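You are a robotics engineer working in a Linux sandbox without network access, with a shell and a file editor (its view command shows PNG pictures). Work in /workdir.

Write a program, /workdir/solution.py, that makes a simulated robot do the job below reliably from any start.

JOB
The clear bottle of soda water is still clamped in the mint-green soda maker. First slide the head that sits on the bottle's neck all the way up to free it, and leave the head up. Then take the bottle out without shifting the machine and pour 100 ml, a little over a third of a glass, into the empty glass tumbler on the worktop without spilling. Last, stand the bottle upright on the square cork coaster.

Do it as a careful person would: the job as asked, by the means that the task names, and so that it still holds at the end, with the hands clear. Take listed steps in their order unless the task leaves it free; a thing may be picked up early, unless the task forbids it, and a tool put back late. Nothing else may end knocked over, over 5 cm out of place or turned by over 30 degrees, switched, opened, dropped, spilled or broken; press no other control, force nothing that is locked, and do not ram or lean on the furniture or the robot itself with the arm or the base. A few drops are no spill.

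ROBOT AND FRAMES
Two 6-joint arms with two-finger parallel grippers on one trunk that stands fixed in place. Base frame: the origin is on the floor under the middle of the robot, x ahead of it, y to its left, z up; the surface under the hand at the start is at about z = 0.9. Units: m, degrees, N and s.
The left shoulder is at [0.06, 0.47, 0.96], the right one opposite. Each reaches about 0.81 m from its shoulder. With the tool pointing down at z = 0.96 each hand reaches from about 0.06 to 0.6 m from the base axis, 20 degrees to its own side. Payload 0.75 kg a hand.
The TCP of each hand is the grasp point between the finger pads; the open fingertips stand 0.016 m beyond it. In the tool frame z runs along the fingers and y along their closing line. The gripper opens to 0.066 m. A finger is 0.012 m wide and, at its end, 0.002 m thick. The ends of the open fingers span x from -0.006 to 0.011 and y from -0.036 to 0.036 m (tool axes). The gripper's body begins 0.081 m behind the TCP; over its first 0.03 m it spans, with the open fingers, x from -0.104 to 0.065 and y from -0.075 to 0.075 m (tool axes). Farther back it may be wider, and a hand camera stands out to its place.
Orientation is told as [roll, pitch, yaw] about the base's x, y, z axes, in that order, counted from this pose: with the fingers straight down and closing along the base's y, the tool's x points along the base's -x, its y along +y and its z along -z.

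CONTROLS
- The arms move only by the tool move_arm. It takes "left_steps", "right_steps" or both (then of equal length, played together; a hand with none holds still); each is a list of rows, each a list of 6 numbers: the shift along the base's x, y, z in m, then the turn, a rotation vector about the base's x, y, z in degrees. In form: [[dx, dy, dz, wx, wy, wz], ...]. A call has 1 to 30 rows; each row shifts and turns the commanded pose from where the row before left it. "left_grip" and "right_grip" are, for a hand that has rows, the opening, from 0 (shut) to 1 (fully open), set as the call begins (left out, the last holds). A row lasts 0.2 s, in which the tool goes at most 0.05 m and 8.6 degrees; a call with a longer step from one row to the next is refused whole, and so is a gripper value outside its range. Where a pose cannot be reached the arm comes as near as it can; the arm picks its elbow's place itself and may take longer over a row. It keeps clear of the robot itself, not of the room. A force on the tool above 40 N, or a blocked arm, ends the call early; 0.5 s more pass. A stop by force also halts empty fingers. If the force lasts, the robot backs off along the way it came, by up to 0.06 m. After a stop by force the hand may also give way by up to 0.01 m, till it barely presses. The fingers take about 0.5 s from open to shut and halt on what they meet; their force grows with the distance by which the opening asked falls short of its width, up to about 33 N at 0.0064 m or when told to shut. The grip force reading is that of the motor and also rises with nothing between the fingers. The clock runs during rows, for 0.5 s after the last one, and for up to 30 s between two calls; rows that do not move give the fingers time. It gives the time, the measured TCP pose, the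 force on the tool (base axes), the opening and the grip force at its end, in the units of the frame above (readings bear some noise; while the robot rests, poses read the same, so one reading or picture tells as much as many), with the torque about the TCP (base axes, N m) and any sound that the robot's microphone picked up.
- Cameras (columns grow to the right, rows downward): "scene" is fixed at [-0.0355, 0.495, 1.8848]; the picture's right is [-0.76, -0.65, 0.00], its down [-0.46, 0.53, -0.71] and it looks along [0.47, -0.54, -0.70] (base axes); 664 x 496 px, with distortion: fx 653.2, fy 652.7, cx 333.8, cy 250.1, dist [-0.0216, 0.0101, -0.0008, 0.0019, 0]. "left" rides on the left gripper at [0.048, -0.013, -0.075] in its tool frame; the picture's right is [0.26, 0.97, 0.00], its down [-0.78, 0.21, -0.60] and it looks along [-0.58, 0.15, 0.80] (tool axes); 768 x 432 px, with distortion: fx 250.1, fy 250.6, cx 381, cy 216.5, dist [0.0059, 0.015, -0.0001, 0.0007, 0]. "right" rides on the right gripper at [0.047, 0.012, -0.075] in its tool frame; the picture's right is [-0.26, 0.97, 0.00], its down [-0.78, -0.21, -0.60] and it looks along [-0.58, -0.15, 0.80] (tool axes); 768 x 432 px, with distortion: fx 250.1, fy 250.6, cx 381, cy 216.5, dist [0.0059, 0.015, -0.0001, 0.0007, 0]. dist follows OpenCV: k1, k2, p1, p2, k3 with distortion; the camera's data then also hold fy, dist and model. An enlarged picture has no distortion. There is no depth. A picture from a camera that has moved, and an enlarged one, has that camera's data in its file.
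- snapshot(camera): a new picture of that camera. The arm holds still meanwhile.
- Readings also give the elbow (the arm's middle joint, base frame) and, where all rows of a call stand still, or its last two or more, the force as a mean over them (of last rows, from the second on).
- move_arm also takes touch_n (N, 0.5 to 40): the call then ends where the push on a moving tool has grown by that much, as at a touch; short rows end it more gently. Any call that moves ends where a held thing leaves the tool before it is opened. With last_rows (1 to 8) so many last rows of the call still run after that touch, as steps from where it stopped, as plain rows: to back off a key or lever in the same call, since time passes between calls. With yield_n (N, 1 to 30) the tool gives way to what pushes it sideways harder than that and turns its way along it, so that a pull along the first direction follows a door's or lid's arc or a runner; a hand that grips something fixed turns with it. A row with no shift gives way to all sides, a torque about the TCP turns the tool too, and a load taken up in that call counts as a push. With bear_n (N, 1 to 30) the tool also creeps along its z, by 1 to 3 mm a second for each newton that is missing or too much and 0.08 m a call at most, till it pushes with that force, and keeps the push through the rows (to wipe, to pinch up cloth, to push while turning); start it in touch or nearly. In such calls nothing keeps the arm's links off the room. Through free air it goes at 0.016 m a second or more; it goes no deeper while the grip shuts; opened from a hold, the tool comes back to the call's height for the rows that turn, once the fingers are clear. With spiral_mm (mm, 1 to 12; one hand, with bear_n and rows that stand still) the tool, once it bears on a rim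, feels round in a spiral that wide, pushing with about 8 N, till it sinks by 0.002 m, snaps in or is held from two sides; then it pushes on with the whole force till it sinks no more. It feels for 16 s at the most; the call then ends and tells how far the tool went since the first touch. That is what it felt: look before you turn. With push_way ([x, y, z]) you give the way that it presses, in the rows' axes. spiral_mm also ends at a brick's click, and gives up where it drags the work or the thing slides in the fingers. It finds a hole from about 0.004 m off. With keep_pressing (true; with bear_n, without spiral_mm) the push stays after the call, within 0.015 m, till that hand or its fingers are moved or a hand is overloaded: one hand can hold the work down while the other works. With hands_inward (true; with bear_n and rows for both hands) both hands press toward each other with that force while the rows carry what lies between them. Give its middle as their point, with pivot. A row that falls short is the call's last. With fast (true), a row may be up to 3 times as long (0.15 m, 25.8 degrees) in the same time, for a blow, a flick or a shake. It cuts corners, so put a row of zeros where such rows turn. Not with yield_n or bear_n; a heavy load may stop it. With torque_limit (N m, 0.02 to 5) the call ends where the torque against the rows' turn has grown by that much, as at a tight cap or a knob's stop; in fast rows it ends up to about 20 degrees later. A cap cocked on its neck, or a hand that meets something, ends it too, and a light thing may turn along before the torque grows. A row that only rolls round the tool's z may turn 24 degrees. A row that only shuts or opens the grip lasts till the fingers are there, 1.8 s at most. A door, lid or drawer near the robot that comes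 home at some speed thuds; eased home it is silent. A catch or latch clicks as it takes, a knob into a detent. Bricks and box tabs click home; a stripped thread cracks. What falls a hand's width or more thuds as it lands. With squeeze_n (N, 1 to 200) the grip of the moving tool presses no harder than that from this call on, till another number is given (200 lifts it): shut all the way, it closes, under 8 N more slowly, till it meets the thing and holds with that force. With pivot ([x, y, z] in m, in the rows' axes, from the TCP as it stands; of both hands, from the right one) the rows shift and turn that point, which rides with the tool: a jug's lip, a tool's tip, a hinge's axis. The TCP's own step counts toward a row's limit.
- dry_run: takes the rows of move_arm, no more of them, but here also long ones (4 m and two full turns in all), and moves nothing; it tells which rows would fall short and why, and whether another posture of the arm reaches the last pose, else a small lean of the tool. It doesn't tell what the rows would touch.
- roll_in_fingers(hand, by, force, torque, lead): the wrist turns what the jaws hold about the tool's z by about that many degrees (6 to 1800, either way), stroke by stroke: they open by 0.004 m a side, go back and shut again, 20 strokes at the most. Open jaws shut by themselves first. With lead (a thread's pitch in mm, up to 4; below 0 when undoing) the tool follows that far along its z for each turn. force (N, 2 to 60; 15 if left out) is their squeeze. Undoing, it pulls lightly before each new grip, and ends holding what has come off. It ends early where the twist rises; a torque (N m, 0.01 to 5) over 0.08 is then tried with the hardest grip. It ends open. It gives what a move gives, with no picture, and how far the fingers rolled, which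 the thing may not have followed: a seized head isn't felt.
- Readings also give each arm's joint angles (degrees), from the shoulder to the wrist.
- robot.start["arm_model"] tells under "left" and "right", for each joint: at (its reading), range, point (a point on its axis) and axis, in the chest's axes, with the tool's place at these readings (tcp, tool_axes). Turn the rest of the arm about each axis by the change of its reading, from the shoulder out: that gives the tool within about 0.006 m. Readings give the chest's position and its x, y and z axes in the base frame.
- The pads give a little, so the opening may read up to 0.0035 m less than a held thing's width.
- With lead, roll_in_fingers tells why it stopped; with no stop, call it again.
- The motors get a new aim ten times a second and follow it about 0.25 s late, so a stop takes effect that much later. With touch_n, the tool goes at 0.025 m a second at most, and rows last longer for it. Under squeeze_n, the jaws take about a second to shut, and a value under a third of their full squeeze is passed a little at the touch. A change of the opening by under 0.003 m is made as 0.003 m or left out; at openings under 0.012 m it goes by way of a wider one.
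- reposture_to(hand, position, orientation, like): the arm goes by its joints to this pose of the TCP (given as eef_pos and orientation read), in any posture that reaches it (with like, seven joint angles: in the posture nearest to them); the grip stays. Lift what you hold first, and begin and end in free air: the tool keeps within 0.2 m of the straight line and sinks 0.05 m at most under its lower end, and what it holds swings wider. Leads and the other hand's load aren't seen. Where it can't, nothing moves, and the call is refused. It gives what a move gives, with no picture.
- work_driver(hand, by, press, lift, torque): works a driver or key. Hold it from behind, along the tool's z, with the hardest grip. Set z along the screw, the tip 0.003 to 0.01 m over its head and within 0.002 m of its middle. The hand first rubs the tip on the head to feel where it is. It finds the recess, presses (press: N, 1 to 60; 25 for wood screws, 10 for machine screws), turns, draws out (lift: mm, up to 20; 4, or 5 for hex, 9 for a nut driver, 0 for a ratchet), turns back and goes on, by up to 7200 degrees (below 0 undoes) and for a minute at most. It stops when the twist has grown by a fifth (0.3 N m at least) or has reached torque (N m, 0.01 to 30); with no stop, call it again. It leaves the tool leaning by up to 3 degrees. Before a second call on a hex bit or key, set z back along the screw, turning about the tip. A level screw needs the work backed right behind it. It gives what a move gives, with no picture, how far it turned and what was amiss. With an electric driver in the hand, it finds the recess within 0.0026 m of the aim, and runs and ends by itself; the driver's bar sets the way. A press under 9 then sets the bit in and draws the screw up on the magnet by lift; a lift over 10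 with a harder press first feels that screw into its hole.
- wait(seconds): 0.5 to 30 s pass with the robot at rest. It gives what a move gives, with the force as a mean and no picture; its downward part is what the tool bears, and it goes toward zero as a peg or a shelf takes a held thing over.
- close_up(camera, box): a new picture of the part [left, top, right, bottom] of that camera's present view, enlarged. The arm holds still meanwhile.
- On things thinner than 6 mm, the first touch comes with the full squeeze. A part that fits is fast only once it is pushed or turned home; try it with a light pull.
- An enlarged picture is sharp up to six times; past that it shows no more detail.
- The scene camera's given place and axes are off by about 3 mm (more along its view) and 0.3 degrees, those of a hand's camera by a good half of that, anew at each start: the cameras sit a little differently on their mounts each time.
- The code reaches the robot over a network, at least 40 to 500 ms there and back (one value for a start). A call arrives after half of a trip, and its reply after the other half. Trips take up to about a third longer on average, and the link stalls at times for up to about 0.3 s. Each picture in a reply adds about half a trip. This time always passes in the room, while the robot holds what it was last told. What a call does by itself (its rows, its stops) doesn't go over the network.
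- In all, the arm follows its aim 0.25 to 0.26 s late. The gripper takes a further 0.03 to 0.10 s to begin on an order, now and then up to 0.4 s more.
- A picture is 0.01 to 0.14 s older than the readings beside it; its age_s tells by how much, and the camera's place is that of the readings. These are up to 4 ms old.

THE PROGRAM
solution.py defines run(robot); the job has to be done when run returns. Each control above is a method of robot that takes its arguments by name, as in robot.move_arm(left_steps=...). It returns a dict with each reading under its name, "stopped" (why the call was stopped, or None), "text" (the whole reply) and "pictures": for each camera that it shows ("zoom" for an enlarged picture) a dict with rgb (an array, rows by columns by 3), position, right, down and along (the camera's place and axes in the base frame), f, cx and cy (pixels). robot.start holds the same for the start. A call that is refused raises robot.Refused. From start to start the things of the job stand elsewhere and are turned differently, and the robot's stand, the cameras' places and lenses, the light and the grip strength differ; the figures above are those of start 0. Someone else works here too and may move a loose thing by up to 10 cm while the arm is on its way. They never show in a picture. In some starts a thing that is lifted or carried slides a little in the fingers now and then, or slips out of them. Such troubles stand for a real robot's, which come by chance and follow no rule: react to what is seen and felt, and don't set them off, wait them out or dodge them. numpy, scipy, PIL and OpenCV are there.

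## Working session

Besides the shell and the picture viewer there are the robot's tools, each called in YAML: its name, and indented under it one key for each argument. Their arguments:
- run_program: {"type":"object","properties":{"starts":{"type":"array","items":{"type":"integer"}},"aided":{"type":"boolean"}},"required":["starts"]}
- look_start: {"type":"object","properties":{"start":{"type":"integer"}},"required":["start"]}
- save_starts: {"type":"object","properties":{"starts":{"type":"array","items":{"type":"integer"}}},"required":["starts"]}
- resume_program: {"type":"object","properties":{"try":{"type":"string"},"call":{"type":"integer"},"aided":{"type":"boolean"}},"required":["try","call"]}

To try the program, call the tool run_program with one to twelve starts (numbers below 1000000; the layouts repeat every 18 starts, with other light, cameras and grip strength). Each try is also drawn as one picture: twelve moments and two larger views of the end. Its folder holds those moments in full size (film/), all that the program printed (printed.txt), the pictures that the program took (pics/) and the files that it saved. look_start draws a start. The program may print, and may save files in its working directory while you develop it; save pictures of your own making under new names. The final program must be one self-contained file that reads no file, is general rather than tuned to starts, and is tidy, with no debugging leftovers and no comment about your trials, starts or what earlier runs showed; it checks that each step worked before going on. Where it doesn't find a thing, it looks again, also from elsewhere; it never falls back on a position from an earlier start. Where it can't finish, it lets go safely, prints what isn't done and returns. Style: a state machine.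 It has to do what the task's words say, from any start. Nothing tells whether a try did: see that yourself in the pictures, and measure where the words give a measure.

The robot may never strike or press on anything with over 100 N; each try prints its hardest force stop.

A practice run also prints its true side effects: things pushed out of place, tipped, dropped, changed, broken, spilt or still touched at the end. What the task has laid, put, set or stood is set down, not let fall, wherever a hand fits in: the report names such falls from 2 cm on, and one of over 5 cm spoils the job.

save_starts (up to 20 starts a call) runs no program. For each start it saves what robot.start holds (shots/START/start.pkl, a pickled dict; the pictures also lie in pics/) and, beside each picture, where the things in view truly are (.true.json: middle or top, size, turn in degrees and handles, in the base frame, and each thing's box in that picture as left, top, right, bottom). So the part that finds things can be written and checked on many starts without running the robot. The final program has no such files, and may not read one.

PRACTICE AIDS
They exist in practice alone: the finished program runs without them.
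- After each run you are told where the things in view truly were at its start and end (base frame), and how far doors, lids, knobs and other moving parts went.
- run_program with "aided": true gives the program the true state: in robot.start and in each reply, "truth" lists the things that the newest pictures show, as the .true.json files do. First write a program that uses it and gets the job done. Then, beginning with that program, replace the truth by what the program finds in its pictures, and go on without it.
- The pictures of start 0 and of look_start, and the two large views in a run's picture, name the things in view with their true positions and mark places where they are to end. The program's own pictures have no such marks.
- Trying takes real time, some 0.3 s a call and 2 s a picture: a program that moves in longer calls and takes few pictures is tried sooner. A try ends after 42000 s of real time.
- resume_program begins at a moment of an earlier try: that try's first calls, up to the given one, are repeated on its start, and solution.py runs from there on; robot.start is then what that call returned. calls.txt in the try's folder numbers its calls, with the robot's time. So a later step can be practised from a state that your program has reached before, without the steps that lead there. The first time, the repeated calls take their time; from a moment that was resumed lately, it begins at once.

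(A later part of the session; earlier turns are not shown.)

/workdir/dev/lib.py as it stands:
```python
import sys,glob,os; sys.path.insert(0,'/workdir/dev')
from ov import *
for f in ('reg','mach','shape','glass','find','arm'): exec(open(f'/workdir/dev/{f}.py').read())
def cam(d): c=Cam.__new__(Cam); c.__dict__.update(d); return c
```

```bash
cd /workdir && cat dev/glass.py; cat dev/y1.py dev/y2.py; cat dev/e6.py dev/dbg.py; cat dev/build.sh dev/lg.sh
```

```text
def gradients(cam, sigma):
    """The slopes of the picture's log brightness, to the right and downward."""
    level = np.log(cv2.GaussianBlur(cam.rgb.astype(np.float32).mean(2), (0, 0), sigma) + 25)
    return cv2.Sobel(level, cv2.CV_32F, 1, 0, scale=sigma / 8), cv2.Sobel(level, cv2.CV_32F, 0, 1, scale=sigma / 8)


def edge_strength(slopes, uv, typical=0.006):
    """How much the picture changes across these curves (..., points, 2) rather than along them, from -1 to 1."""
    along = np.gradient(uv, axis=-2)
    along /= np.linalg.norm(along, axis=-1, keepdims=True) + 1e-9
    gx, gy = pick(slopes[0], uv), pick(slopes[1], uv)
    across, lengthwise = gx * along[..., 1] - gy * along[..., 0], gx * along[..., 0] + gy * along[..., 1]
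    excess = (across ** 2 - 2 * lengthwise ** 2).clip(-across ** 2 - lengthwise ** 2)
    return np.nan_to_num(excess / (gx ** 2 + gy ** 2 + typical ** 2))


def climb(score, start, spans, rounds=4, count=7):
    """The best point of a batch score, sought on ever finer grids; and its score."""
    best, spans = np.array(start, float), np.array(spans, float)
    for _ in range(rounds):
        points = best + np.array(list(itertools.product(*[np.linspace(-s, s, count) if s else [0] for s in spans])))
        values = score(points)
        best, spans = points[values.argmax()], spans * 2.5 / (count - 1)
        count = 5
    return best, values.max()


def best_of(score, points):
    return points[np.concatenate([score(part) for part in np.array_split(points, len(points) // 2000 + 1)]).argmax()]


def find_mouth(cam, pose, expected):
    """The middle of the bottle's mouth between the fingers, in the tool frame, and how well its rim shows."""
    p, R = pose
    slopes = gradients(cam, 1.3)
    rims = np.array([ring(radius, 72)[:, [2, 0, 1]] for radius in (0.0173, 0.0153)])

    def score(middles):
        shown = edge_strength(slopes, cam.project(p + (middles[:, None, None] + rims) @ R.T)).mean((1, 2))
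        return shown - 1000 * (middles[:, 2] - expected[2]) ** 2
    grid = lattice((0.0, -0.004, -0.01), (0.025, 0.004, 0.014), 0.0008)
    coarse = np.concatenate([score(part) for part in np.array_split(grid, 8)])
    return max((climb(score, grid[i], [0.0006] * 3, 2, 5) for i in np.argsort(-coarse)[:25]), key=lambda fit: fit[1])


def arc(cam, middle, radius, start, stop, count):
    """Part of a level circle, by the angle from the side that faces the camera; as offsets from its middle."""
    near = unit((cam.pos - middle) * [1, 1, 0])
    angles = np.radians(np.linspace(start, stop, count))[:, None]
    return radius * (np.cos(angles) * near + np.sin(angles) * np.cross(UP, near))


def flanks(cam, foot, profile, count):
    """The two side lines of an upright vessel as this camera sees them; as offsets from its foot."""
    heights = np.linspace(profile[0, 0], profile[-1, 0], count)
    radii = np.interp(heights, *profile.T)
    slopes = np.gradient(radii, heights)
    away = cam.pos - foot
    near = unit(away * [1, 1, 0])
    cosine = np.clip((radii + slopes * (away[2] - heights)) / (away @ near), -1, 1)
    ahead, aside = np.outer(cosine, near), np.outer(np.sqrt(1 - cosine ** 2), np.cross(UP, near))
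    return np.array([heights[:, None] * UP + radii[:, None] * (ahead + side * aside) for side in (1, -1)])


def vessel_lines(cam, foot, profile):
    """The flanks, the near foot line and the rim of a vessel as this camera sees them; as offsets from its foot."""
    height, radius = profile[-1]
    return np.array([*flanks(cam, foot, profile, 50), arc(cam, foot, profile[0, 1], -80, 80, 50),
                     height * UP + arc(cam, foot, radius, -90, 90, 50), height * UP + arc(cam, foot, radius, 90, 270, 50)])


def fit_vessel(cams, profile, foot):
    """The place near this foot where the vessel's fine edges show best, and how well they do in the best picture."""
    sigmas = [max(0.0006 * cam.K[0, 0] / np.linalg.norm(foot - cam.pos), 0.8) for cam in cams]
    views = [(cam, vessel_lines(cam, foot, profile), gradients(cam, sigma)) for cam, sigma in zip(cams, sigmas)]

    def votes(feet):
        return np.array([edge_strength(slopes, cam.project(feet[:, None, None] + lines)).mean((1, 2))
                         for cam, lines, slopes in views])
    foot, _ = climb(lambda feet: (np.maximum(votes(feet), 0) ** 2).sum(0), foot, (0.016, 0.016, 0), 2, 33)
    return foot, votes(foot[None]).max()


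def volume(level):
    """The millilitres that the tumbler holds up to this level."""
    floor, narrow = TUMBLER_INSIDE[0]
    wide = np.interp(level, *TUMBLER_INSIDE.T)
    return 1e6 * np.pi * (level - floor) * (narrow ** 2 + narrow * wide + wide ** 2) / 3


class Gauge:
    """Reads the water's level in close pictures of the tumbler, all taken from one place."""
    LEVELS = np.arange(0.009, 0.09, 0.00025)
    DRIFT = 24      # pixels by which the picture may creep

    def __init__(self, cam, foot):
        curves = vessel_lines(cam, foot, TUMBLER)
        axes = np.array([unit(np.cross(UP, foot - cam.pos)), UP, unit(foot + 0.05 * UP - cam.pos)])
        shift = np.zeros(3)
        for sigma, spans, count in ((2.5, (0.008, 0.005, 0.008), 17), (1.5, (0.001, 0.001, 0.004), 9)):
            slopes = gradients(cam, sigma)

            def score(shifts):
                return edge_strength(slopes, cam.project(foot + (shifts @ axes)[:, None, None] + curves)).mean((1, 2))
            shift, self.quality = climb(score, shift, spans, 2, count)
        self.foot = foot + shift @ axes
        self.outline = cam.project(self.foot + curves)
        halves = np.array([arc(cam, self.foot, 1, -75, 75, 60), arc(cam, self.foot, 1, 105, 255, 60)])
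        levels = self.LEVELS[:, None, None, None]
        self.surfaces = cam.project(self.foot + levels * UP + np.interp(levels, *TUMBLER_INSIDE.T) * halves)
        self.before = np.maximum(self.edges(cam), 0)
        self.first = self.texture(cam)[self.DRIFT:-self.DRIFT, self.DRIFT:-self.DRIFT]
        self.last, self.calm = self.pattern(cam), np.inf

    @staticmethod
    def texture(cam):
        return np.tanh(np.dstack(gradients(cam, 1.5)) / 0.01)

    def steadied(self, cam):
        """The picture shifted back by as much as it has crept since the first one."""
        match = cv2.matchTemplate(self.texture(cam), self.first, cv2.TM_CCORR)
        row, column = np.unravel_index(match.argmax(), match.shape)
        fine = np.pad(match, 1, 'edge')
        x = self.DRIFT - column - peak_offset(*fine[row + 1, column:column + 3])
        y = self.DRIFT - row - peak_offset(*fine[row:row + 3, column + 1])
        note('drift', round(x, 1), round(y, 1))
        cam = copy.copy(cam)
        shift = np.array([[1, 0, x], [0, 1, y]], float)
        cam.rgb = cv2.warpAffine(cam.rgb, shift, cam.rgb.shape[1::-1], borderMode=cv2.BORDER_REPLICATE)
        return cam

    def edges(self, cam):
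        """How well the near and the far edge of a surface show at each level."""
        return np.mean([edge_strength(gradients(cam, sigma), self.surfaces, 0.008).mean(2) for sigma in (1.5, 2.5)], axis=0)

    def pattern(self, cam):
        return np.nan_to_num([pick(slope, self.surfaces[self.LEVELS < 0.06]) for slope in gradients(cam, 1.5)])

    def stirred(self, cam):
        """Whether the tumbler's inside has changed since the last picture, more than it does while all is calm."""
        now = self.pattern(cam)
        change, self.last = np.abs(now - self.last).mean(), now
        self.calm = min(self.calm, change)
        note('change', round(change / self.calm, 1))
        return change > 1.8 * self.calm

    def read(self, cam, least, most):
        """The millilitres within these bounds whose surface shows its near and far edge, or None."""
        note('outline', round(edge_strength(gradients(cam, 1.5), self.outline).mean() / self.quality, 2))
        if edge_strength(gradients(cam, 1.5), self.outline).mean() < 0.2 * self.quality:
            raise Halt('the tumbler is no longer in its place')
        new = self.edges(cam) - 0.7 * self.before
        total = (new + maximum_filter1d(new, 9, axis=0)).sum(1) / 2 + 0.3 * new[:, 0]
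        amounts = volume(self.LEVELS)
        note('free peak', round(amounts[total.argmax()], 1), round(total.max(), 2))
        total[(amounts < least) | (amounts > most)] = 0
        return amounts[total.argmax()] if total.max() > 0.3 else None
# hand zooms of the mouth, as cameras in the tool frame (nominal mount)
exec(open('/workdir/dev/lib.py').read())
import json,re
def mounts(s):
    st=pickle.load(open(f'/workdir/shots/{s}/start.pkl','rb')); M={}
    for side in ('left','right'):
        p,R=np.array(st[side+'_eef_pos']),from_rpy(st[side+'_orientation']); c=Cam(st['pictures'][side])
        M[side]=((c.pos-p)@R,c.R@R)
    return M
def mouthpics(d):
    s=int(d.split('start')[-1]); M=mounts(s); out=[]
    for f in sorted(glob.glob(d+'/pics/*_zoom.png')):
        j=json.load(open(f[:-4]+'.json'))
        if j['position'][2]>1.3: continue
        if not (640<j['f']<790 and j['cy']>300): continue
        c=load(f)
        side='left' if c.R[0][2]>0 else 'right'
        world=c.pos.copy(); c.pos,c.R=M[side]; out.append((f,side,c,world))
    return out
ID=(np.zeros(3),np.eye(3))
if __name__=='__main__':
    D=[]
    for d in sys.argv[1:]:
        if not os.path.isdir(d): continue
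        line=[]
        for f,side,c,w in mouthpics(d):
            m,q=find_mouth(c,ID,np.array([0.013,0,0.005*(side=='right')]))
            D.append((f,side,vars(c),w,m,q)); line.append('%s%s(%.0f,%.0f,%.0f)%.2f'%(side[0],f[-12:-9],*m*1000,q))
        print(d[-9:],' '.join(line),flush=True)
    pickle.dump(D,open('/workdir/dev/mouths.pkl','wb'))
import sys; sys.path.insert(0,'/workdir'); from solution import *
class Rb: pass
rb=Rb(); rb.start=pickle.load(open('/workdir/shots/0/start.pkl','rb')); J=Job(rb); r=J.right
for x in (.511,.561):
  for y in (.165,.215,.265):
    J.machine=Machine(x,y,0); tip=J.machine.at([-0.0295,-0.139,0.335]); o=[]
    for dip in range(20,-14,-4):
        R=tool_axes(r.bearing(tip),dip,166); q=r.solve(tip-0.016*R[:,2],R,np.array([50,40,50,0,30,160.]))
        o.append('%d:%s'%(dip,'-' if q is None else '%.0f/%.0f'%(q[2],q[4])))
    print(x,y,*o)
RESUME=None
STOP=None
def run(robot):
    job,state=restore(RESUME,robot) if RESUME else (Job(Counted(robot)),'survey')
    steps=0
    while state is not None and state!=STOP:
        keep(job,state); steps+=1
        try:
            state = getattr(job, state if steps <= MOST_STEPS else 'give_up')()
        except (Halt, robot.Refused) as mishap:
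            print(f'{state}: {mishap}'); note('!!',state,mishap); log(job.left,'L'); log(job.right,'R')
            state = job.after_mishap()
    keep(job,'end'); job.report()
import pickle,os
T0=os.times().elapsed
np.set_printoptions(suppress=True,precision=4,linewidth=200)
def log(A,tag,p=None,R=None):
    r=A.robot.last; F=np.array(r.get(A.side+'_mean force',r[A.side+'_contact_force']),float)
    tp,tR=A.pose(); s=f"{tag}: t={r['time_s']} p={tp.round(4)}"
    if p is not None: s+=f" err={((tp-p)*1000).round(1)}"
    if R is not None: s+=f" rot={rotvec(tR@R.T).round(1)}"
    s+=f" q={A.q.round(0)} gap={A.gap} F={F.round(0)}"
    for t in r.get('truth',[]):
        if t['name']=='soda bottle': s+=f" B={t['centre']} tilt={t['tilt']}"
        if t['name']=='tumbler': s+=f" T={t['centre'][:2]}"
        if t['name']=='soda maker head': s+=f" head={t['now']} {t['centre'][:2]}"
    note(s)
def note(*a):
    with open('log.txt','a') as f: print(*a,file=f)
TRUTH={}
def keep_gauge(job,gauge): pickle.dump((job.robot.n,vars(gauge),job.tumbler),open(f'gauge_{job.robot.n}.pkl','wb'))
def keep_cams(job,name,cams,near,places): pickle.dump((name,[vars(c) for c in cams],near,places,dict(TRUTH)),open(f'cams_{job.robot.n}_{name}.pkl','wb'))
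class Counted:
    def __init__(self,robot,n=0): self._r=robot; self.n=n; self.start=robot.start; self.Refused=robot.Refused; self.last=robot.start
    def __getattr__(self,k):
        f=getattr(self._r,k)
        def g(**kw):
            self.n+=1; r=f(**kw)
            if k=='move_arm': self.last=r
            if 'truth' in r: TRUTH.update({t['name']:t for t in r['truth']})
            return r
        return g
def keep(job,state):
    r=job.robot; job.robot=job.left.robot=job.right.robot=None
    views=job.views
    if state not in ('raise_head',): job.views=[]
    def plain(o):
        if isinstance(o,(Job,Arm,Kin,Cam,Worktop,Machine,Hold)): return ('obj',type(o).__name__,{k:plain(v) for k,v in vars(o).items()})
        if isinstance(o,list): return [plain(v) for v in o]
        if isinstance(o,tuple): return tuple(plain(v) for v in o)
        return o
    holder=job.holder; job.holder=holder and holder.side
    pickle.dump((r.n,state,plain(job)),open(f'state_{r.n}_{state}.pkl','wb')); job.holder=holder; job.views=views
    job.robot=job.left.robot=job.right.robot=r; note('==',state,'call',r.n,'wall',round(os.times().elapsed-T0))
def restore(path,robot):
    n,state,d=pickle.load(open(path,'rb'))
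    def build(o):
        if isinstance(o,tuple) and len(o)==3 and isinstance(o[0],str) and o[0]=='obj':
            c=globals()[o[1]]; x=c.__new__(c); x.__dict__.update({k:build(v) for k,v in o[2].items()}); return x
        if isinstance(o,list): return [build(v) for v in o]
        if isinstance(o,tuple): return tuple(build(v) for v in o)
        return o
    Job.cast=Arm.cast=1.0; Job.regrips=0; Hold.shown=0.5; job=build(d); job.robot=job.left.robot=job.right.robot=robot and Counted(robot,n); job.holder=job.holder and getattr(job,job.holder)
    return job,state
cd /workdir/dev; cat base.py reg.py mach.py shape.py glass.py find.py arm.py dbg.py job.py $1 > ../solution.py
# lg.sh dir [pattern]: compact log
sed -e 's/np.float64//g; s/np.int64//g; s/  */ /g; s/\[ /[/g; s/ \]/]/g; s/\. / /g; s/\.\]/]/g' $1/log.txt | grep -v "${3:-^$}" | grep "${2:-.}" | sed -e 's/ p=\[[^]]*\]//; s/ T=\[[^]]*\]//' | cut -c1-${W:-190}
```

```bash
cd /workdir && cat dev/mock.py; cat dev/mach.py | sed -n 1,60p; ls runs | tail -30; nproc
```

```text
import sys; sys.path.insert(0,'/workdir')
import time
import solution as S, json, pickle, time
from solution import *
class Rb:
    Refused=KeyError
LOG=[]
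S.note=lambda *a:LOG.append(' '.join(map(str,a))); S.log=lambda *a:None; S.keep_gauge=lambda *a:None
def follow(self,path,free=True,**o):
    self.q=path[-1]; self.minq3=min(getattr(self,'minq3',999),min(q[2] for q in path))
    if 'grip' in o: self.send([],grip=o['grip'])
def send(self,aims,grip=None,**o):
    if grip is not None: self.gap=0.066 if grip else 0.034
def roll(self,d,rate,rest=0): self.q=self.q+[0,0,0,0,0,d]
Arm.follow,Arm.send,Arm.roll=follow,send,roll; Arm.look=lambda s,w:None
S.fit_machine=lambda c,m,**k:(m,np.array([50,50,50]))
class G:
    quality=1
    def __init__(s,c,f): s.foot=f; s.E=0; s.last=0
    def read(s,c,a,b):
        E=max((J.tilt-W['onset'])*20-W['ml'],0); g=E-E/(1+.0125*E*2.3); W['ml']+=g
        return W['ml']+rng.normal()*2.5*min(g/15+.2,1) if W['ml']>4 else None
G.steadied=lambda s,c:c
G.stirred=lambda s,c:W['ml']>2
S.Gauge=G; import os; NOD=os.environ.get('NOD')
class M(Job):
    def zoom(s,*a): pass
    def glimpse(s): pass
    def sight_mouth(s,a,h): return True
    def foot_in_machine(s,c): return None
    def head_lift(s): return 0.055
    def push_head_up(s):
        s.left.assume(s.machine.at([-0.107,-0.034,0.27]),tool_axes(-12,-16,270),[52,-12,132,-137,62,-130]); return 0.055
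    def locate(s,name,near,hands=(),needed=True):
        if not needed and NOD:
            for a in (s.left,s.right):
                if a is not s.holder: s.overlook(a)
        return near if name=='bottle' else W[name]
mode=sys.argv[2] if len(sys.argv)>2 else None; bad=0
for seed in range(int(sys.argv[1])):
    s=seed%18; rng=np.random.default_rng(seed); LOG.clear()
    rb=Rb(); rb.start=pickle.load(open(f'/workdir/shots/{s}/start.pkl','rb'))
    T={t['name']:t for t in json.load(open(f'/workdir/shots/{s}/pics/000_scene.true.json'))['things']}
    J=M(rb); J.machine=Machine(*T['soda bottle']['centre'][:2],0,0.0)
    W=dict(tumbler=np.r_[T['tumbler']['centre'][:2],.9],coaster=np.r_[T['cork coaster']['centre'][:2],.905],onset=rng.uniform(76,89),ml=0)
    J.tumbler,J.coaster=W['tumbler'],W['coaster']
    while mode:
        p=W[mode]+heading(rng.uniform(0,360))*rng.uniform(.06,.1); l=p-J.machine.origin; other=W['coaster' if mode=='tumbler' else 'tumbler']
        if -.18<l[0]<-.02 and apart(p,other)>.1 and machine_distance(p[None]+.01*UP,J.machine)>.045 and l[1]<0: W[mode]=p; break
    J.worktop=Worktop([J.scene]); J.worktop.known[:]=True
    J.left.assume(J.machine.at([-0.17, 0.03, 0.2]), tool_axes(-15, 3, 180), [55, -20, 140, -120, 45, -50])
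    state='raise_head'; out=[]; t0=time.time()
    while state:
        try:
            if state=='park': J.right.minq3=999
            state=getattr(J,state)()
        except Halt as e:
            out.append(f'{state}: {e}'); J.mishaps+=1; state=None if J.mishaps>1 else 'recover'
    w=[l for l in LOG if l.startswith('watch')]; tr=[l.split()[1][0]+'/'.join(l.split()[2:4]) for l in LOG if l.startswith('travel') and (l.split()[2]!='0' or float(l.split()[3])>.05)]
    bad+=not J.placed
    if not mode or out: print(seed,(W[mode or 'tumbler']-J.machine.origin)[:2].round(2),J.placed,'ml %.0f'%W['ml'],'az',J.azimuth,w and w[0][6:10],'q3 %.0f'%J.right.minq3,tr,set(out) or '','%.0fs'%(time.time()-t0))
print('failed',bad)
# The soda maker's rounded boxes, from the foot of the bottle's axis; y runs from the column to the handle.
BASE = ((-0.06, -0.16, 0.0), (0.06, 0.06, 0.019), 0.0085)
COLUMN = ((-0.0485, -0.1583, 0.016), (0.0485, -0.0764, 0.329), 0.0136)
HEAD = ((-0.0336, -0.075, 0.222), (0.0336, 0.033, 0.2587), 0.0035)
HEAD_TRAVEL = 0.055


def balanced(cam):
    """The picture as floats, scaled so that its pale surfaces are grey."""
    rgb = cv2.GaussianBlur(cam.rgb, (0, 0), 0.7).astype(np.float32) + 1
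    level = rgb.mean(2)
    pale = (level > 80) & (level < 245) & (np.ptp(rgb, axis=2) < 0.16 * level)
    if pale.sum() < 500:
        return rgb
    return rgb / np.median(rgb[pale] / level[pale][:, None], axis=0).astype(np.float32)


def mintness(cam):
    r, g, b = np.moveaxis(balanced(cam), 2, 0)
    return np.clip((g - r) / (g + r + 20) / 0.12, 0, 1) * (g > b) * (g > 45)


def pick(image, uv):
    """Bilinear values of the image at these pixels; NaN outside it."""
    flat = np.asarray(uv, np.float32).reshape(-1, 2)
    values = map_coordinates(image, flat.T[::-1], order=1, cval=np.nan, output=np.float32)
    return values.reshape(np.shape(uv)[:-1])


class Machine:
    def __init__(self, x, y, yaw, lift=0.0):
        self.pose = np.array([x, y, yaw, lift], float)
        self.origin = np.array([x, y, TABLE_Z])
        self.axes = turn(UP, yaw)
        self.lift = lift

    def at(self, local):
        return self.origin + np.asarray(local, float) @ self.axes.T

    def parts(self):
        rise = np.array([0, 0, self.lift])
        return [BASE, COLUMN, (HEAD[0] + rise, HEAD[1] + rise, HEAD[2])]

    def corners(self, low, high, radius):
        return self.at(list(itertools.product(*zip(np.add(low, radius), np.subtract(high, radius)))))

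    def outline(self, cam):
        """Points on the outline of each part as this camera sees it, their outward normals and parts."""
        points, normals, owners = [], [], []
        for k, (low, high, radius) in enumerate(self.parts()):
            corners = self.corners(low, high, radius)
            middle = corners.mean(0)
            for a, b in itertools.combinations(range(8), 2):
                if (a ^ b) not in (1, 2, 4):
                    continue
                n = unit(np.cross(corners[a] - cam.pos, corners[b] - cam.pos))
                n *= np.sign(n @ (cam.pos - middle))
                if ((corners - cam.pos) @ n).max() > 1e-9:
                    continue
                count = int(np.linalg.norm(corners[a] - corners[b]) / 0.006) + 2
028_start5
028_start7
028_start8
029_start17
030_start0
030_start17
030_start19
030_start27
030_start29
030_start32
030_start5
030_start7
031_start2000
031_start2001
031_start2002
031_start2003
031_start2004
031_start2005
031_start2006
031_start2007
031_start2008
031_start2009
031_start2010
031_start2011
033_start17
033_start2000
033_start2001
033_start5
034_start2000
035_start2000
2
```

```bash
cd /workdir && for d in runs/02[6-9]_* runs/03[0-5]_*; do p=$(cat $d/printed.txt 2>/dev/null | grep -v '^Done' | cut -c1-110 | head -3 | tr '\n' '|'); [ -n "$p" ] && echo "$(basename $d): $p"; done; python3 dev/y1.py runs/031_* 2>&1 | cut -c1-260
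```

```text
026_start10: pick_up: the fingers did not shut on the bottle's neck|aim: the right arm was stopped: stopped in row 10 (right hand): the force on the tool passed its limit at 48 N|aim: the right arm was stopped: stopped in row 7 (right hand): the force on the tool passed its limit at 54 N |
026_start15: park: the tumbler is not to be seen|park: the tumbler is not to be seen|park: the tumbler is not to be seen|
026_start2: raise_head: the right arm was stopped: stopped in row 4 (right hand): the force on the tool passed its limit a|raise_head: the right arm was stopped: stopped in row 3 (right hand): the force on the tool passed its limit a|raise_head: the right arm was stopped: stopped in row 3 (right hand): the force on the tool passed its limit a|
026_start6: pick_up: the fingers did not shut on the bottle's neck|aim: the right arm was stopped: stopped in row 20 (right hand): the force on the tool passed its limit at 40 N|
026_start7: pick_up: the fingers did not shut on the bottle's neck|aim: the tumbler is not where it stood|
026_start8: aim: the tumbler is not to be seen|aim: the tumbler is not to be seen|aim: the tumbler is not to be seen|
027_start11: park: there is no free place to hand the bottle over|park: there is no free place to hand the bottle over|park: there is no free place to hand the bottle over|
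027_start14: survey: a hand's camera does not know the worktop again|survey: a hand's camera does not know the worktop again|survey: a hand's camera does not know the worktop again|
027_start17: take_out: the bottle keeps sliding in the fingers|take_out: the left arm was stopped: stopped in row 8 (left hand): the held thing left the tool; the commanded |take_out: the bottle keeps sliding in the fingers|
027_start28: aim: the right arm was stopped: stopped in row 3 (right hand): the force on the tool passed its limit at 40 N |aim: the right arm was stopped: stopped in row 5 (right hand): the force on the tool passed its limit at 40 N |aim: the right arm was stopped: stopped in row 4 (right hand): the force on the tool passed its limit at 40 N |
027_start5: pour: the tumbler is no longer in its place|
028_start0: aim: the right arm was stopped: stopped in row 11 (right hand): the held thing left the tool; the commanded po|
028_start17: take_out: the left arm was stopped: stopped in row 7 (left hand): the held thing left the tool; the commanded |pick_up: the bottle is not to be seen|pick_up: the bottle is not to be seen|
028_start5: take_out: the left arm was stopped: stopped in row 1 (left hand): the held thing left the tool; the commanded |
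028_start7: take_out: the left arm was stopped: stopped in row 8 (left hand): the held thing left the tool; the commanded |
030_start0: take_out: the left arm was stopped: stopped in row 8 (left hand): the held thing left the tool; the commanded |
030_start5: take_out: the left arm was stopped: stopped in row 7 (left hand): the held thing left the tool; the commanded |
030_start7: take_out: the left arm was stopped: stopped in row 7 (left hand): the held thing left the tool; the commanded |take_out: the left arm was stopped: stopped in row 7 (left hand): the held thing left the tool; the commanded |take_out: the left arm was stopped: stopped in row 6 (left hand): the held thing left the tool; the commanded |
031_start2000: check_head: the right arm was stopped: stopped in row 4 (right hand): the force on the tool passed its limit a|take_out: the left arm was stopped: stopped in row 8 (left hand): the held thing left the tool; the commanded |take_out: the left arm was stopped: stopped in row 6 (left hand): the held thing left the tool; the commanded |
031_start2001: take_out: the left arm was stopped: stopped in row 6 (left hand): the held thing left the tool; the commanded |pick_up: the bottle is not to be seen|pick_up: the bottle is not to be seen|
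031_start2006: pick_up: the right arm was stopped: stopped in row 7 (right hand): the held thing left the tool; the commanded|
031_start2008: aim: the right arm was stopped: stopped in row 14 (right hand): the held thing left the tool; the commanded po|pick_up: the bottle is not to be seen|pick_up: the bottle is not to be seen|
033_start2000: check_head: the right arm was stopped: stopped in row 8 (right hand): the force on the too|
033_start5: take_out: the left arm was stopped: stopped in row 7 (left hand): the held thing left the |
034_start2000: read [0.4776 0.1093 1.2387] fk [0.4775 0.1094 1.2386] aim [0.4776 0.1093 1.2387] aim_for [0.4704 0.0991 1.2735| [-0.0276  0.98   -1.1907 -0.0225  1.8013 -0.3104]] [ 0. -1.  0.  0.  0.  0.] 0.0|time_s: 102.3|
035_start2000: 0]]|stops so far: 1, the hardest at 40 N|stopped in row 8 (right hand): the force on the tool passed its limit at 40 N (the readings are from after the|
start2000 l084(12,1,-1)0.46 l087(11,1,1)0.46 l114(11,0,2)0.38 l140(11,1,-1)0.46 l142(11,1,-1)0.39 l155(12,-1,-5)0.41
start2001 l084(12,-0,-2)0.40 l086(12,-1,-1)0.39
start2002 l072(11,0,1)0.62 l075(11,-0,0)0.42 l081(11,-0,-0)0.47 r100(13,2,4)0.45 r102(12,2,6)0.40 r106(12,2,6)0.55 l112(14,2,-1)0.13 l114(13,-0,3)0.13 l116(14,5,-1)0.13 l118(14,2,-1)0.12 l121(14,1,-1)0.14 l123(15,1,-2)0.13 l125(16,-4,2)0.12 l127(14,4,-2)0.15 l
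start2003 l072(12,-3,1)0.45 l074(12,-3,1)0.42 l081(12,-3,1)0.56 r103(10,-2,6)0.48 r105(10,-2,6)0.46 r109(10,-1,6)0.55 l116(6,-3,1)0.11 l118(7,-2,-1)0.11 l120(6,-2,-1)0.10 l123(6,-3,0)0.10 l125(7,-3,-1)0.10 l127(7,0,0)0.11 l129(21,-3,-2)0.13 l132(7,0,-0)0.11 l1
start2004 l082(12,3,0)0.52 l085(12,2,-0)0.57 l092(12,2,0)0.50 r114(11,-0,10)0.35 r116(12,0,6)0.31 r120(12,0,6)0.46 l126(16,-3,2)0.11 l128(15,-3,2)0.11 l130(15,-3,2)0.11 l132(15,-3,1)0.10 l135(15,-3,2)0.11 l137(15,-3,1)0.11 l139(4,-2,0)0.07 l141(20,-3,-1)0.11 l
start2005 l085(12,-2,2)0.35 l087(13,-2,1)0.45 l095(11,-1,-0)0.51 r117(16,-1,1)0.29 r119(15,-0,2)0.32 r123(15,-0,1)0.50 l129(5,-0,-0)0.08 l131(15,-1,0)0.08 l133(14,0,-0)0.10 l135(13,-0,3)0.07 l138(17,-3,-6)0.10 l140(16,-2,-0)0.09 l142(15,-1,-1)0.13 l144(19,-2,2
start2006 l086(14,-1,0)0.41 l088(14,-1,1)0.44 l094(14,-1,1)0.50 r113(12,-2,5)0.34 r138(14,-2,5)0.28 r141(14,-2,5)0.34 r150(14,-2,1)0.38 l155(6,2,1)0.11 l158(5,1,2)0.12 l160(6,1,-1)0.11 l162(6,1,-0)0.12 l164(6,1,-1)0.12 l166(6,1,-1)0.12 l169(18,-2,3)0.12 l171(6
start2007 l075(10,1,2)0.48 l085(8,1,3)0.51 l092(12,1,3)0.48 l094(11,1,4)0.41 l100(12,1,1)0.48 r119(10,1,5)0.40 r121(10,0,5)0.38 r131(10,0,5)0.46 l137(3,-3,1)0.10 l139(3,-3,0)0.11 l141(5,-2,-2)0.10 l143(5,-2,-2)0.09 l146(4,-2,2)0.10 l148(5,0,-1)0.09 l150(3,-3,0
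start2008 l086(12,0,0)0.49 l088(12,0,1)0.56 l094(11,0,1)0.61 r112(13,0,1)0.37 r114(-1,1,0)0.37
start2009 l092(12,0,2)0.46 l094(12,0,2)0.54 l103(12,0,2)0.53 r126(12,-1,7)0.44 r128(12,-1,7)0.40 r132(12,-1,8)0.47 l138(7,1,-0)0.09 l140(22,-2,2)0.09 l142(21,-1,3)0.08 l144(24,-2,-2)0.11 l147(21,-1,4)0.10 l149(21,-1,4)0.10 l151(7,-0,0)0.07 l153(23,-1,-1)0.14 l
start2010 l077(12,1,3)0.50 l080(10,0,3)0.31 l087(12,-0,-1)0.41 r105(13,-1,6)0.44 r107(13,-1,5)0.40 r110(13,-1,5)0.57 l117(17,-2,2)0.10 l119(4,-2,2)0.09 l121(5,-3,-1)0.08 l123(15,-4,3)0.09 l126(17,-3,-1)0.10 l128(18,-3,-3)0.08 l130(17,-3,-1)0.08 l132(4,-2,2)0.0
start2011 l077(13,-2,0)0.42 l080(13,-2,-0)0.41 l086(13,-2,0)0.50 r107(14,-2,6)0.33 r109(15,-2,6)0.37 r113(15,-2,6)0.53 l119(17,3,1)0.11 l121(5,-3,-0)0.09 l123(4,-4,0)0.09 l125(5,-3,0)0.09 l128(15,-4,2)0.11 l130(15,-4,3)0.09 l132(15,-4,3)0.12 l134(6,-3,-1)0.10 
```

```bash
cd /workdir && for r in 028_start17 028_start0 028_start7 030_start7 030_start0; do echo "--- $r"; W=170 sh dev/lg.sh runs/$r 'mouth\|lift:\|lift more\|out:\|!!\|shut\|travel\|beside\|hover' | sed -e 's/ q=\[[^]]*\]//; s/ head=.*//; s/ err=\[[^]]*\]//; s/ rot=\[[^]]*\]//' | head -22; done
```

```text
--- 028_start17
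shut: t=130.4 gap=0.0344 F=[9 -9 -1]
lift: t=132.7 gap=0.0307 F=[3 -2 -14]
lift more: t=134.5 gap=0.0307 F=[2 -2 -13]
!! take_out the left arm was stopped: stopped in row 7 (left hand): the held thing left the tool; the commanded pose is now the measured one
travel left 0 0 0.02 128
travel right 0 0 0.02 63
travel right 0 0 0.02 63
!! pick_up the bottle is not to be seen
travel right 0 0 0.02 63
travel right 0 0 0.02 64
!! pick_up the bottle is not to be seen
travel right 0 0 0.02 63
travel right 0 0 0.02 64
!! pick_up the bottle is not to be seen
travel right 0 0 0.02 63
travel right 0 0 0.02 64
!! pick_up the bottle is not to be seen
travel right 0 0 0.02 63
travel right 0 0 0.02 64
!! pick_up the bottle is not to be seen
travel right 0 0 0.02 63
travel right 0 0 0.02 64
--- 028_start0
shut: t=115.0 gap=0.036 F=[-1 1 -4]
lift: t=117.2 gap=0.0357 F=[-1 -0 -15]
out: t=120.7 gap=0.0325 F=[8 -12 -0]
travel left 0 0 0.02 100
hover: t=129.4 gap=0.0325 F=[-7 17 0]
travel left 0 0 0.02 100
travel right 0 0 0.02 111
shut: t=160.1 gap=0.0333 F=[5 13 -1]
lift: t=162.4 gap=0.0333 F=[-1 2 -14]
travel right 0 0.06 0.02 107
!! aim the right arm was stopped: stopped in row 11 (right hand): the held thing left the tool; the commanded pose is now the measured one
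travel right 0 0 0.02 116
travel right 0 0 0.02 116
shut: t=200.8 gap=0.0367 F=[-4 -12 1]
shut: t=207.4 gap=0.0362 F=[-3 -8 1]
shut: t=212.9 gap=0.0348 F=[-4 -12 0]
lift: t=215.2 gap=0.0348 F=[0 1 -15]
travel right 0 0.03 0.02 116
beside: t=219.6 gap=0.0348 F=[-12 -12 -4]
travel left 0 0 0.02 117
travel left 0 0 0.02 117
travel right 0 0 0.02 116
--- 028_start7
shut: t=155.6 gap=0.036 F=[11 -7 -1]
!! take_out the left arm was stopped: stopped in row 8 (left hand): the held thing left the tool; the commanded pose is now the measured one
travel left 0 0 0.02 124
shut: t=186.5 gap=0.0371 F=[-9 6 0]
lift: t=188.8 gap=0.0371 F=[1 -2 -14]
out: t=192.4 gap=0.0371 F=[13 -10 -6]
travel left 0 0 0.02 95
hover: t=203.6 gap=0.0371 F=[1 -0 -12]
travel left 0 0 0.02 96
travel right 0 0 0.02 101
shut: t=235.5 gap=0.0363 F=[5 11 -0]
shut: t=240.3 gap=0.0345 F=[-1 -1 -3]
lift: t=242.7 gap=0.0341 F=[0 1 -13]
travel right 0 0.06 0.02 94
beside: t=248.1 gap=0.0338 F=[-12 -12 -4]
travel left 0 0 0.02 123
travel left 0 0 0.02 124
travel right 0 0 0.02 102
hover: t=311.1 gap=0.0333 F=[10 15 -6]
travel right 0 0 0.02 116
--- 030_start7
shut: t=151.3 gap=0.0341 F=[0 -2 -3]
mouth [5.3 -1.4 7.8] 0.32 [11.1 -0.1 -0.9] 0.0341
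shut: t=160.3 gap=0.0342 F=[9 -6 -1]
mouth [9.7 0.6 6.9] 0.23 [16.1 1.5 0.9] 0.0342
shut: t=166.2 gap=0.0339 F=[-1 1 -4]
mouth [7 -2 7.9] 0.3 [12.8 0 0.1] 0.0339
!! take_out the left arm was stopped: stopped in row 7 (left hand): the held thing left the tool; the commanded pose is now the measured one
travel left 0 0 0.02 124
shut: t=200.1 gap=0.0341 F=[-0 -2 4]
mouth [6.1 0.4 8.8] 0.23 [13.1 -0.7 -0.3] 0.0341
!! take_out the left arm was stopped: stopped in row 7 (left hand): the held thing left the tool; the commanded pose is now the measured one
travel left 0 0 0.02 125
shut: t=233.0 gap=0.0339 F=[-4 2 1]
mouth [4.2 -0.7 9.5] 0.35 [10.8 1 -0.8] 0.0339
shut: t=240.8 gap=0.0342 F=[-10 6 -0]
mouth [22.5 -3.7 -0.5] 0.2 [17.8 -2.6 -0.5] 0.0342
shut: t=250.8 gap=0.0339 F=[7 -6 -0]
mouth [5.3 -1.1 10.1] 0.31 [11.9 1 0.6] 0.0339
!! take_out the left arm was stopped: stopped in row 6 (left hand): the held thing left the tool; the commanded pose is now the measured one
travel left 0 0 0.02 125
shut: t=281.7 gap=0.0315 F=[-7 4 1]
mouth [13.2 0.8 1.7] 0.43 [13.2 1 -1.7] 0.0315
--- 030_start0
shut: t=118.3 gap=0.031 F=[-9 8 0]
mouth [13.5 1.2 1.6] 0.45 [12.7 0.2 -0.6] 0.031
!! take_out the left arm was stopped: stopped in row 8 (left hand): the held thing left the tool; the commanded pose is now the measured one
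travel left 0 0 0.02 122
shut: t=149.1 gap=0.0307 F=[-10 11 0]
mouth [15.1 -0.4 -1] 0.5 [13.2 -1.2 -0.8] 0.0307
shut: t=158.6 gap=0.031 F=[0 0 6]
mouth [14.7 -0.8 -0.3] 0.46 [12.3 0.7 0.4] 0.031
lift: t=161.3 gap=0.031 F=[-1 1 -15]
mouth [14.4 -0.5 -0] 0.46 [14.7 0.7 0.4] 0.031
out: t=165.4 gap=0.03 F=[9 -13 -4]
travel left 0 0 0.02 104
hover: t=172.5 gap=0.03 F=[-5 18 -4]
mouth [12.5 -0.1 -4.2] 0.42 [14.4 0.7 0.4] 0.03
travel left 0 0 0.02 104
travel right 0 0 0.02 108
shut: t=204.0 gap=0.0338 F=[-2 -9 0]
mouth [13.8 0.5 7.4] 0.35 [13.3 0.9 5.2] 0.0338
lift: t=206.8 gap=0.0338 F=[0 -0 -14]
mouth [13.9 -0.1 6.9] 0.36 [13.8 0.9 5.2] 0.0338
travel right 0 0.06 0.02 103
beside: t=212.7 gap=0.0338 F=[-11 -12 -3]
```

```bash
cd /workdir && ls runs/031_start2000; grep -n "stopped\|short" runs/031_start2000/calls.txt | cut -c1-220 | head -8; sed -n 44,60p runs/031_start2000/calls.txt | cut -c1-200; cat runs/034_start2000/printed.txt | cut -c1-250 | head -40
```

```text
calls.txt
film
film.png
pics
printed.txt
solution.py
44 96.2 s move_arm
45 99.0 s move_arm
46 100.0 s move_arm
47 100.8 s move_arm
48 101.8 s move_arm
49 102.6 s move_arm
50 103.4 s move_arm
51 103.4 s close_up
52 103.6 s snapshot
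53 105.6 s move_arm
54 106.9 s move_arm
55 107.0 s snapshot
56 112.2 s move_arm
57 113.2 s move_arm
58 114.3 s move_arm
59 114.3 s snapshot
60 115.0 s close_up
read [0.4776 0.1093 1.2387] fk [0.4775 0.1094 1.2386] aim [0.4776 0.1093 1.2387] aim_for [0.4704 0.0991 1.2735] [[-0.0504  1.3333 -2.5     0.0976  0.5719  0.2439]
 [-0.0276  0.98   -1.1907 -0.0225  1.8013 -0.3104]] [ 0. -1.  0.  0.  0.  0.] 0.0
time_s: 102.3
left_eef_pos: [0.4093, 0.2431, 1.1685]
left_orientation: [-106.7, 0.4, 80.9]
left_contact_force: [0.4, 2.4, 0.9]
left_ft_torque: [0.19, 0.24, -0.28]
left_finger_gap: 0.0661
left_gripper_force: 0.0
left_joint angles: [50.9, -11.8, 0.0, 132.9, -133.9, 62.3, -129.8]
left_elbow: [0.0579, 0.473, 1.2659]
right_eef_pos: [0.4777, 0.1094, 1.2385]
right_orientation: [61.2, 73.7, -63.1]
right_contact_force: [4.8, 8.0, 6.0]
right_ft_torque: [-0.19, 0.07, -0.04]
right_finger_gap: 0.0
right_gripper_force: 0.0
right_joint angles: [54.0, 40.2, 0.0, 27.3, 1.5, 30.2, 164.2]
right_elbow: [0.1999, -0.277, 1.151]
right joints allow a turn about the tool's z of: [10.0, -340.0]
chest position: [-0.0001, -0.0, 0.96]
chest axes: [[1.0, 0.0, 0.0], [0.0, 1.0, 0.0], [0.0, 0.0, 1.0]]
stops so far: 1, the hardest at 40 N
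stopped in row 8 (right hand): the force on the tool passed its limit at 40 N (the 
['stopped', 'text', 'time_s', 'left_eef_pos', 'left_orientation', 'left_contact_force', 'left_ft_torque', 'left_finger_gap', 'left_gripper_force', 'left_joint angles', 'left_elbow', 'right_eef_pos', 'right_orientation', 'right_contact_force', 'right_
>> 13 [ -0.066  -0.091   0.212  17.18  -12.546  -0.041] None [54.0, 35.8, 0.0, 12.1, 0.9, 34.0, 164.5] time_s: 105.0 | left_eef_pos: [0.4093, 0.2431, 1.1686] | left_orientation: [-106.7, 0.4, 80.9] | left_contact_force: [0.2, 2.5, 0.8] | left_ft_torq
>> 11 [  0.036   0.05   -0.157 -14.553  10.752   0.014] None [54.0, 36.4, 0.0, 11.8, 0.9, 33.7, 164.4] time_s: 105.8 | left_eef_pos: [0.4093, 0.2431, 1.1687] | left_orientation: [-106.7, 0.4, 80.9] | left_contact_force: [0.0, 2.6, 0.9] | left_ft_torq
>> 12 [-0.059 -0.081  0.16  13.653 -9.885  0.072] None [54.0, 35.9, 0.0, 12.5, 0.9, 33.1, 164.4] time_s: 106.5 | left_eef_pos: [0.4093, 0.2431, 1.1687] | left_orientation: [-106.7, 0.4, 80.9] | left_contact_force: [0.0, 1.6, 1.1] | left_ft_torque: [0
>> 14 [  0.028   0.039  -0.149 -13.357   9.641  -0.017] None [54.0, 35.8, 0.0, 12.4, 0.9, 33.0, 164.4] time_s: 107.3 | left_eef_pos: [0.4093, 0.243, 1.1687] | left_orientation: [-106.7, 0.4, 80.9] | left_contact_force: [-0.8, 2.4, 0.4] | left_ft_torq
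```

```bash
cd /workdir && cat dev/e9.py; cat runs/035_start2000/printed.txt | cut -c1-400 | head -30; cat dev/final.py
```

```text
def run(robot):
    job,state=restore('/workdir/runs/033_start2000/state_50_check_head.pkl',robot)
    R=job.right; f=robot.move_arm
    print(robot.start['text'].split('chest axes')[1][50:])
    class W(Counted):
        def move_arm(s,**k):
            r=f(**k); s.last=r; print('>>',len(k['right_steps']),r['time_s'],np.sum(k['right_steps'],0).round(3),r['right_eef_pos'],r['right_joint angles'],r['text'].split('chest axes')[1][92:].replace('\n',' | ')); return r
    R.robot=W(robot)
    R.robot.move_arm(right_steps=[[0]*6]*3)
    R.robot.move_arm(right_steps=[[0,0,0.01,0,0,0]]*2); R.aim=(R.aim[0]+0.02*UP,R.aim[1])
    q=R.solve(*job.steadying_outlook())
    R.glide(R.q-[0,7,1,0,0,0]); R.glide(R.q+[0,0,15,0,0,0])
    R.robot.move_arm(right_steps=[[0]*6]*3)
    R.robot.move_arm(right_steps=[[-0.005,-0.007,-0.005,0,0,0]]*2)
0]]
stops so far: 1, the hardest at 40 N
stopped in row 8 (right hand): the force on the tool passed its limit at 40 N (the readings are from after the stop); the commanded pose is now the measured one
>> 3 103.5 [0 0 0 0 0 0] [0.4777, 0.1094, 1.2385] [54.0, 40.2, 0.0, 27.3, 1.5, 30.2, 164.2] 
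>> 2 104.5 [0.   0.   0.02 0.   0.   0.  ] [0.4751, 0.1064, 1.2578] [54.0, 44.6, 0.0, 15.1, 1.4, 37.5, 164.4] 
>> 9 105.8 [-0.036 -0.05   0.112  9.616 -6.988  0.041] [0.4699, 0.0996, 1.2705] [53.9, 37.2, 0.0, 28.8, 2.3, 28.3, 163.6] topped in row 4 (right hand): the force on the tool passed its limit at 40 N (the readings are from after the stop); the commanded pose is now the measured one
Traceback (most recent call last):
  File "solution.py", line 1612, in run
    R.glide(R.q-[0,7,1,0,0,0]); R.glide(R.q+[0,0,15,0,0,0])
    ~~~~~~~^^^^^^^^^^^^^^^^^^^
  File "solution.py", line 837, in glide
    self.follow([self.q + t * (q - self.q) for t in eased(length)], **options)
    ~~~~~~~~~~~^^^^^^^^^^^^^^^^^^^^^^^^^^^^^^^^^^^^^^^^^^^^^^^^^^^^^^^^^^^^^^^
  File "solution.py", line 799, in follow
    self.send(aims, **options)
    ~~~~~~~~~^^^^^^^^^^^^^^^^^
  File "solution.py", line 789, in send
    raise Halt(f"the {self.side} arm was stopped: {reply['stopped']}")
<run_path>.Halt: the right arm was stopped: stopped in row 4 (right hand): the force on the tool passed its limit at 40 N (the readings are from after the stop); the commanded pose is now the measured one
import re,ast,sys
parts=[open(f'/workdir/dev/{n}.py').read() for n in 'head base reg mach shape glass find arm job main'.split()]
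parts=['\n'.join(l for l in p.split('\n') if not re.match(r'\s*(log|note|keep_gauge|keep_cams)\(',l)).strip('\n') for p in parts]
s=parts[0]+'\n'+'\n\n\n'.join(parts[1:])+'\n'
s=re.sub(r'\n{4,}','\n\n\n',s)
out=sys.argv[1] if len(sys.argv)>1 else '/workdir/solution.py'
open(out,'w').write(s)
t=ast.parse(s)
loads={n.id for n in ast.walk(t) if isinstance(n,ast.Name) and isinstance(n.ctx,ast.Load)}
attrs={n.attr for n in ast.walk(t) if isinstance(n,ast.Attribute) and isinstance(n.ctx,ast.Load)}
strs={n.value for n in ast.walk(t) if isinstance(n,ast.Constant) and isinstance(n.value,str)}
for n in ast.walk(t):
    if isinstance(n,(ast.Import,ast.ImportFrom)):
        for a in n.names:
            if (a.asname or a.name) not in loads: print('unused import',a.name)
    if isinstance(n,(ast.FunctionDef,ast.ClassDef)) and n.name not in loads|attrs|strs and not n.name.startswith('__'): print('unused def',n.name)
    if isinstance(n,ast.Attribute) and isinstance(n.ctx,ast.Store) and n.attr not in attrs: print('unused attr',n.attr,n.lineno)
    if isinstance(n,ast.FunctionDef):
        L={m.id for m in ast.walk(n) if isinstance(m,ast.Name) and isinstance(m.ctx,ast.Load)}
        for m in ast.walk(n):
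            if isinstance(m,ast.Name) and isinstance(m.ctx,ast.Store) and m.id not in L and m.id!='_': print('unused var',n.name,m.id,m.lineno)
        for a in n.args.args:
            if a.arg not in L and a.arg!='self': print('unused arg',n.name,a.arg)
for n in t.body:
    if isinstance(n,ast.Assign):
        for m in ast.walk(n):
            if isinstance(m,ast.Name) and isinstance(m.ctx,ast.Store) and m.id not in loads: print('unused const',m.id)
import builtins
defined={m.id for m in ast.walk(t) if isinstance(m,ast.Name) and isinstance(m.ctx,ast.Store)}|{n.name for n in ast.walk(t) if isinstance(n,(ast.FunctionDef,ast.ClassDef,ast.ExceptHandler))}|{a.arg for a in ast.walk(t) if isinstance(a,ast.arg)}|{a.asname or a.name for n in ast.walk(t) if isinstance(n,(ast.Import,ast.ImportFrom)) for a in n.names}|set(dir(builtins))
print('undefined',loads-defined,'lines',s.count('\n'),'longest',max(map(len,s.split('\n'))))
```

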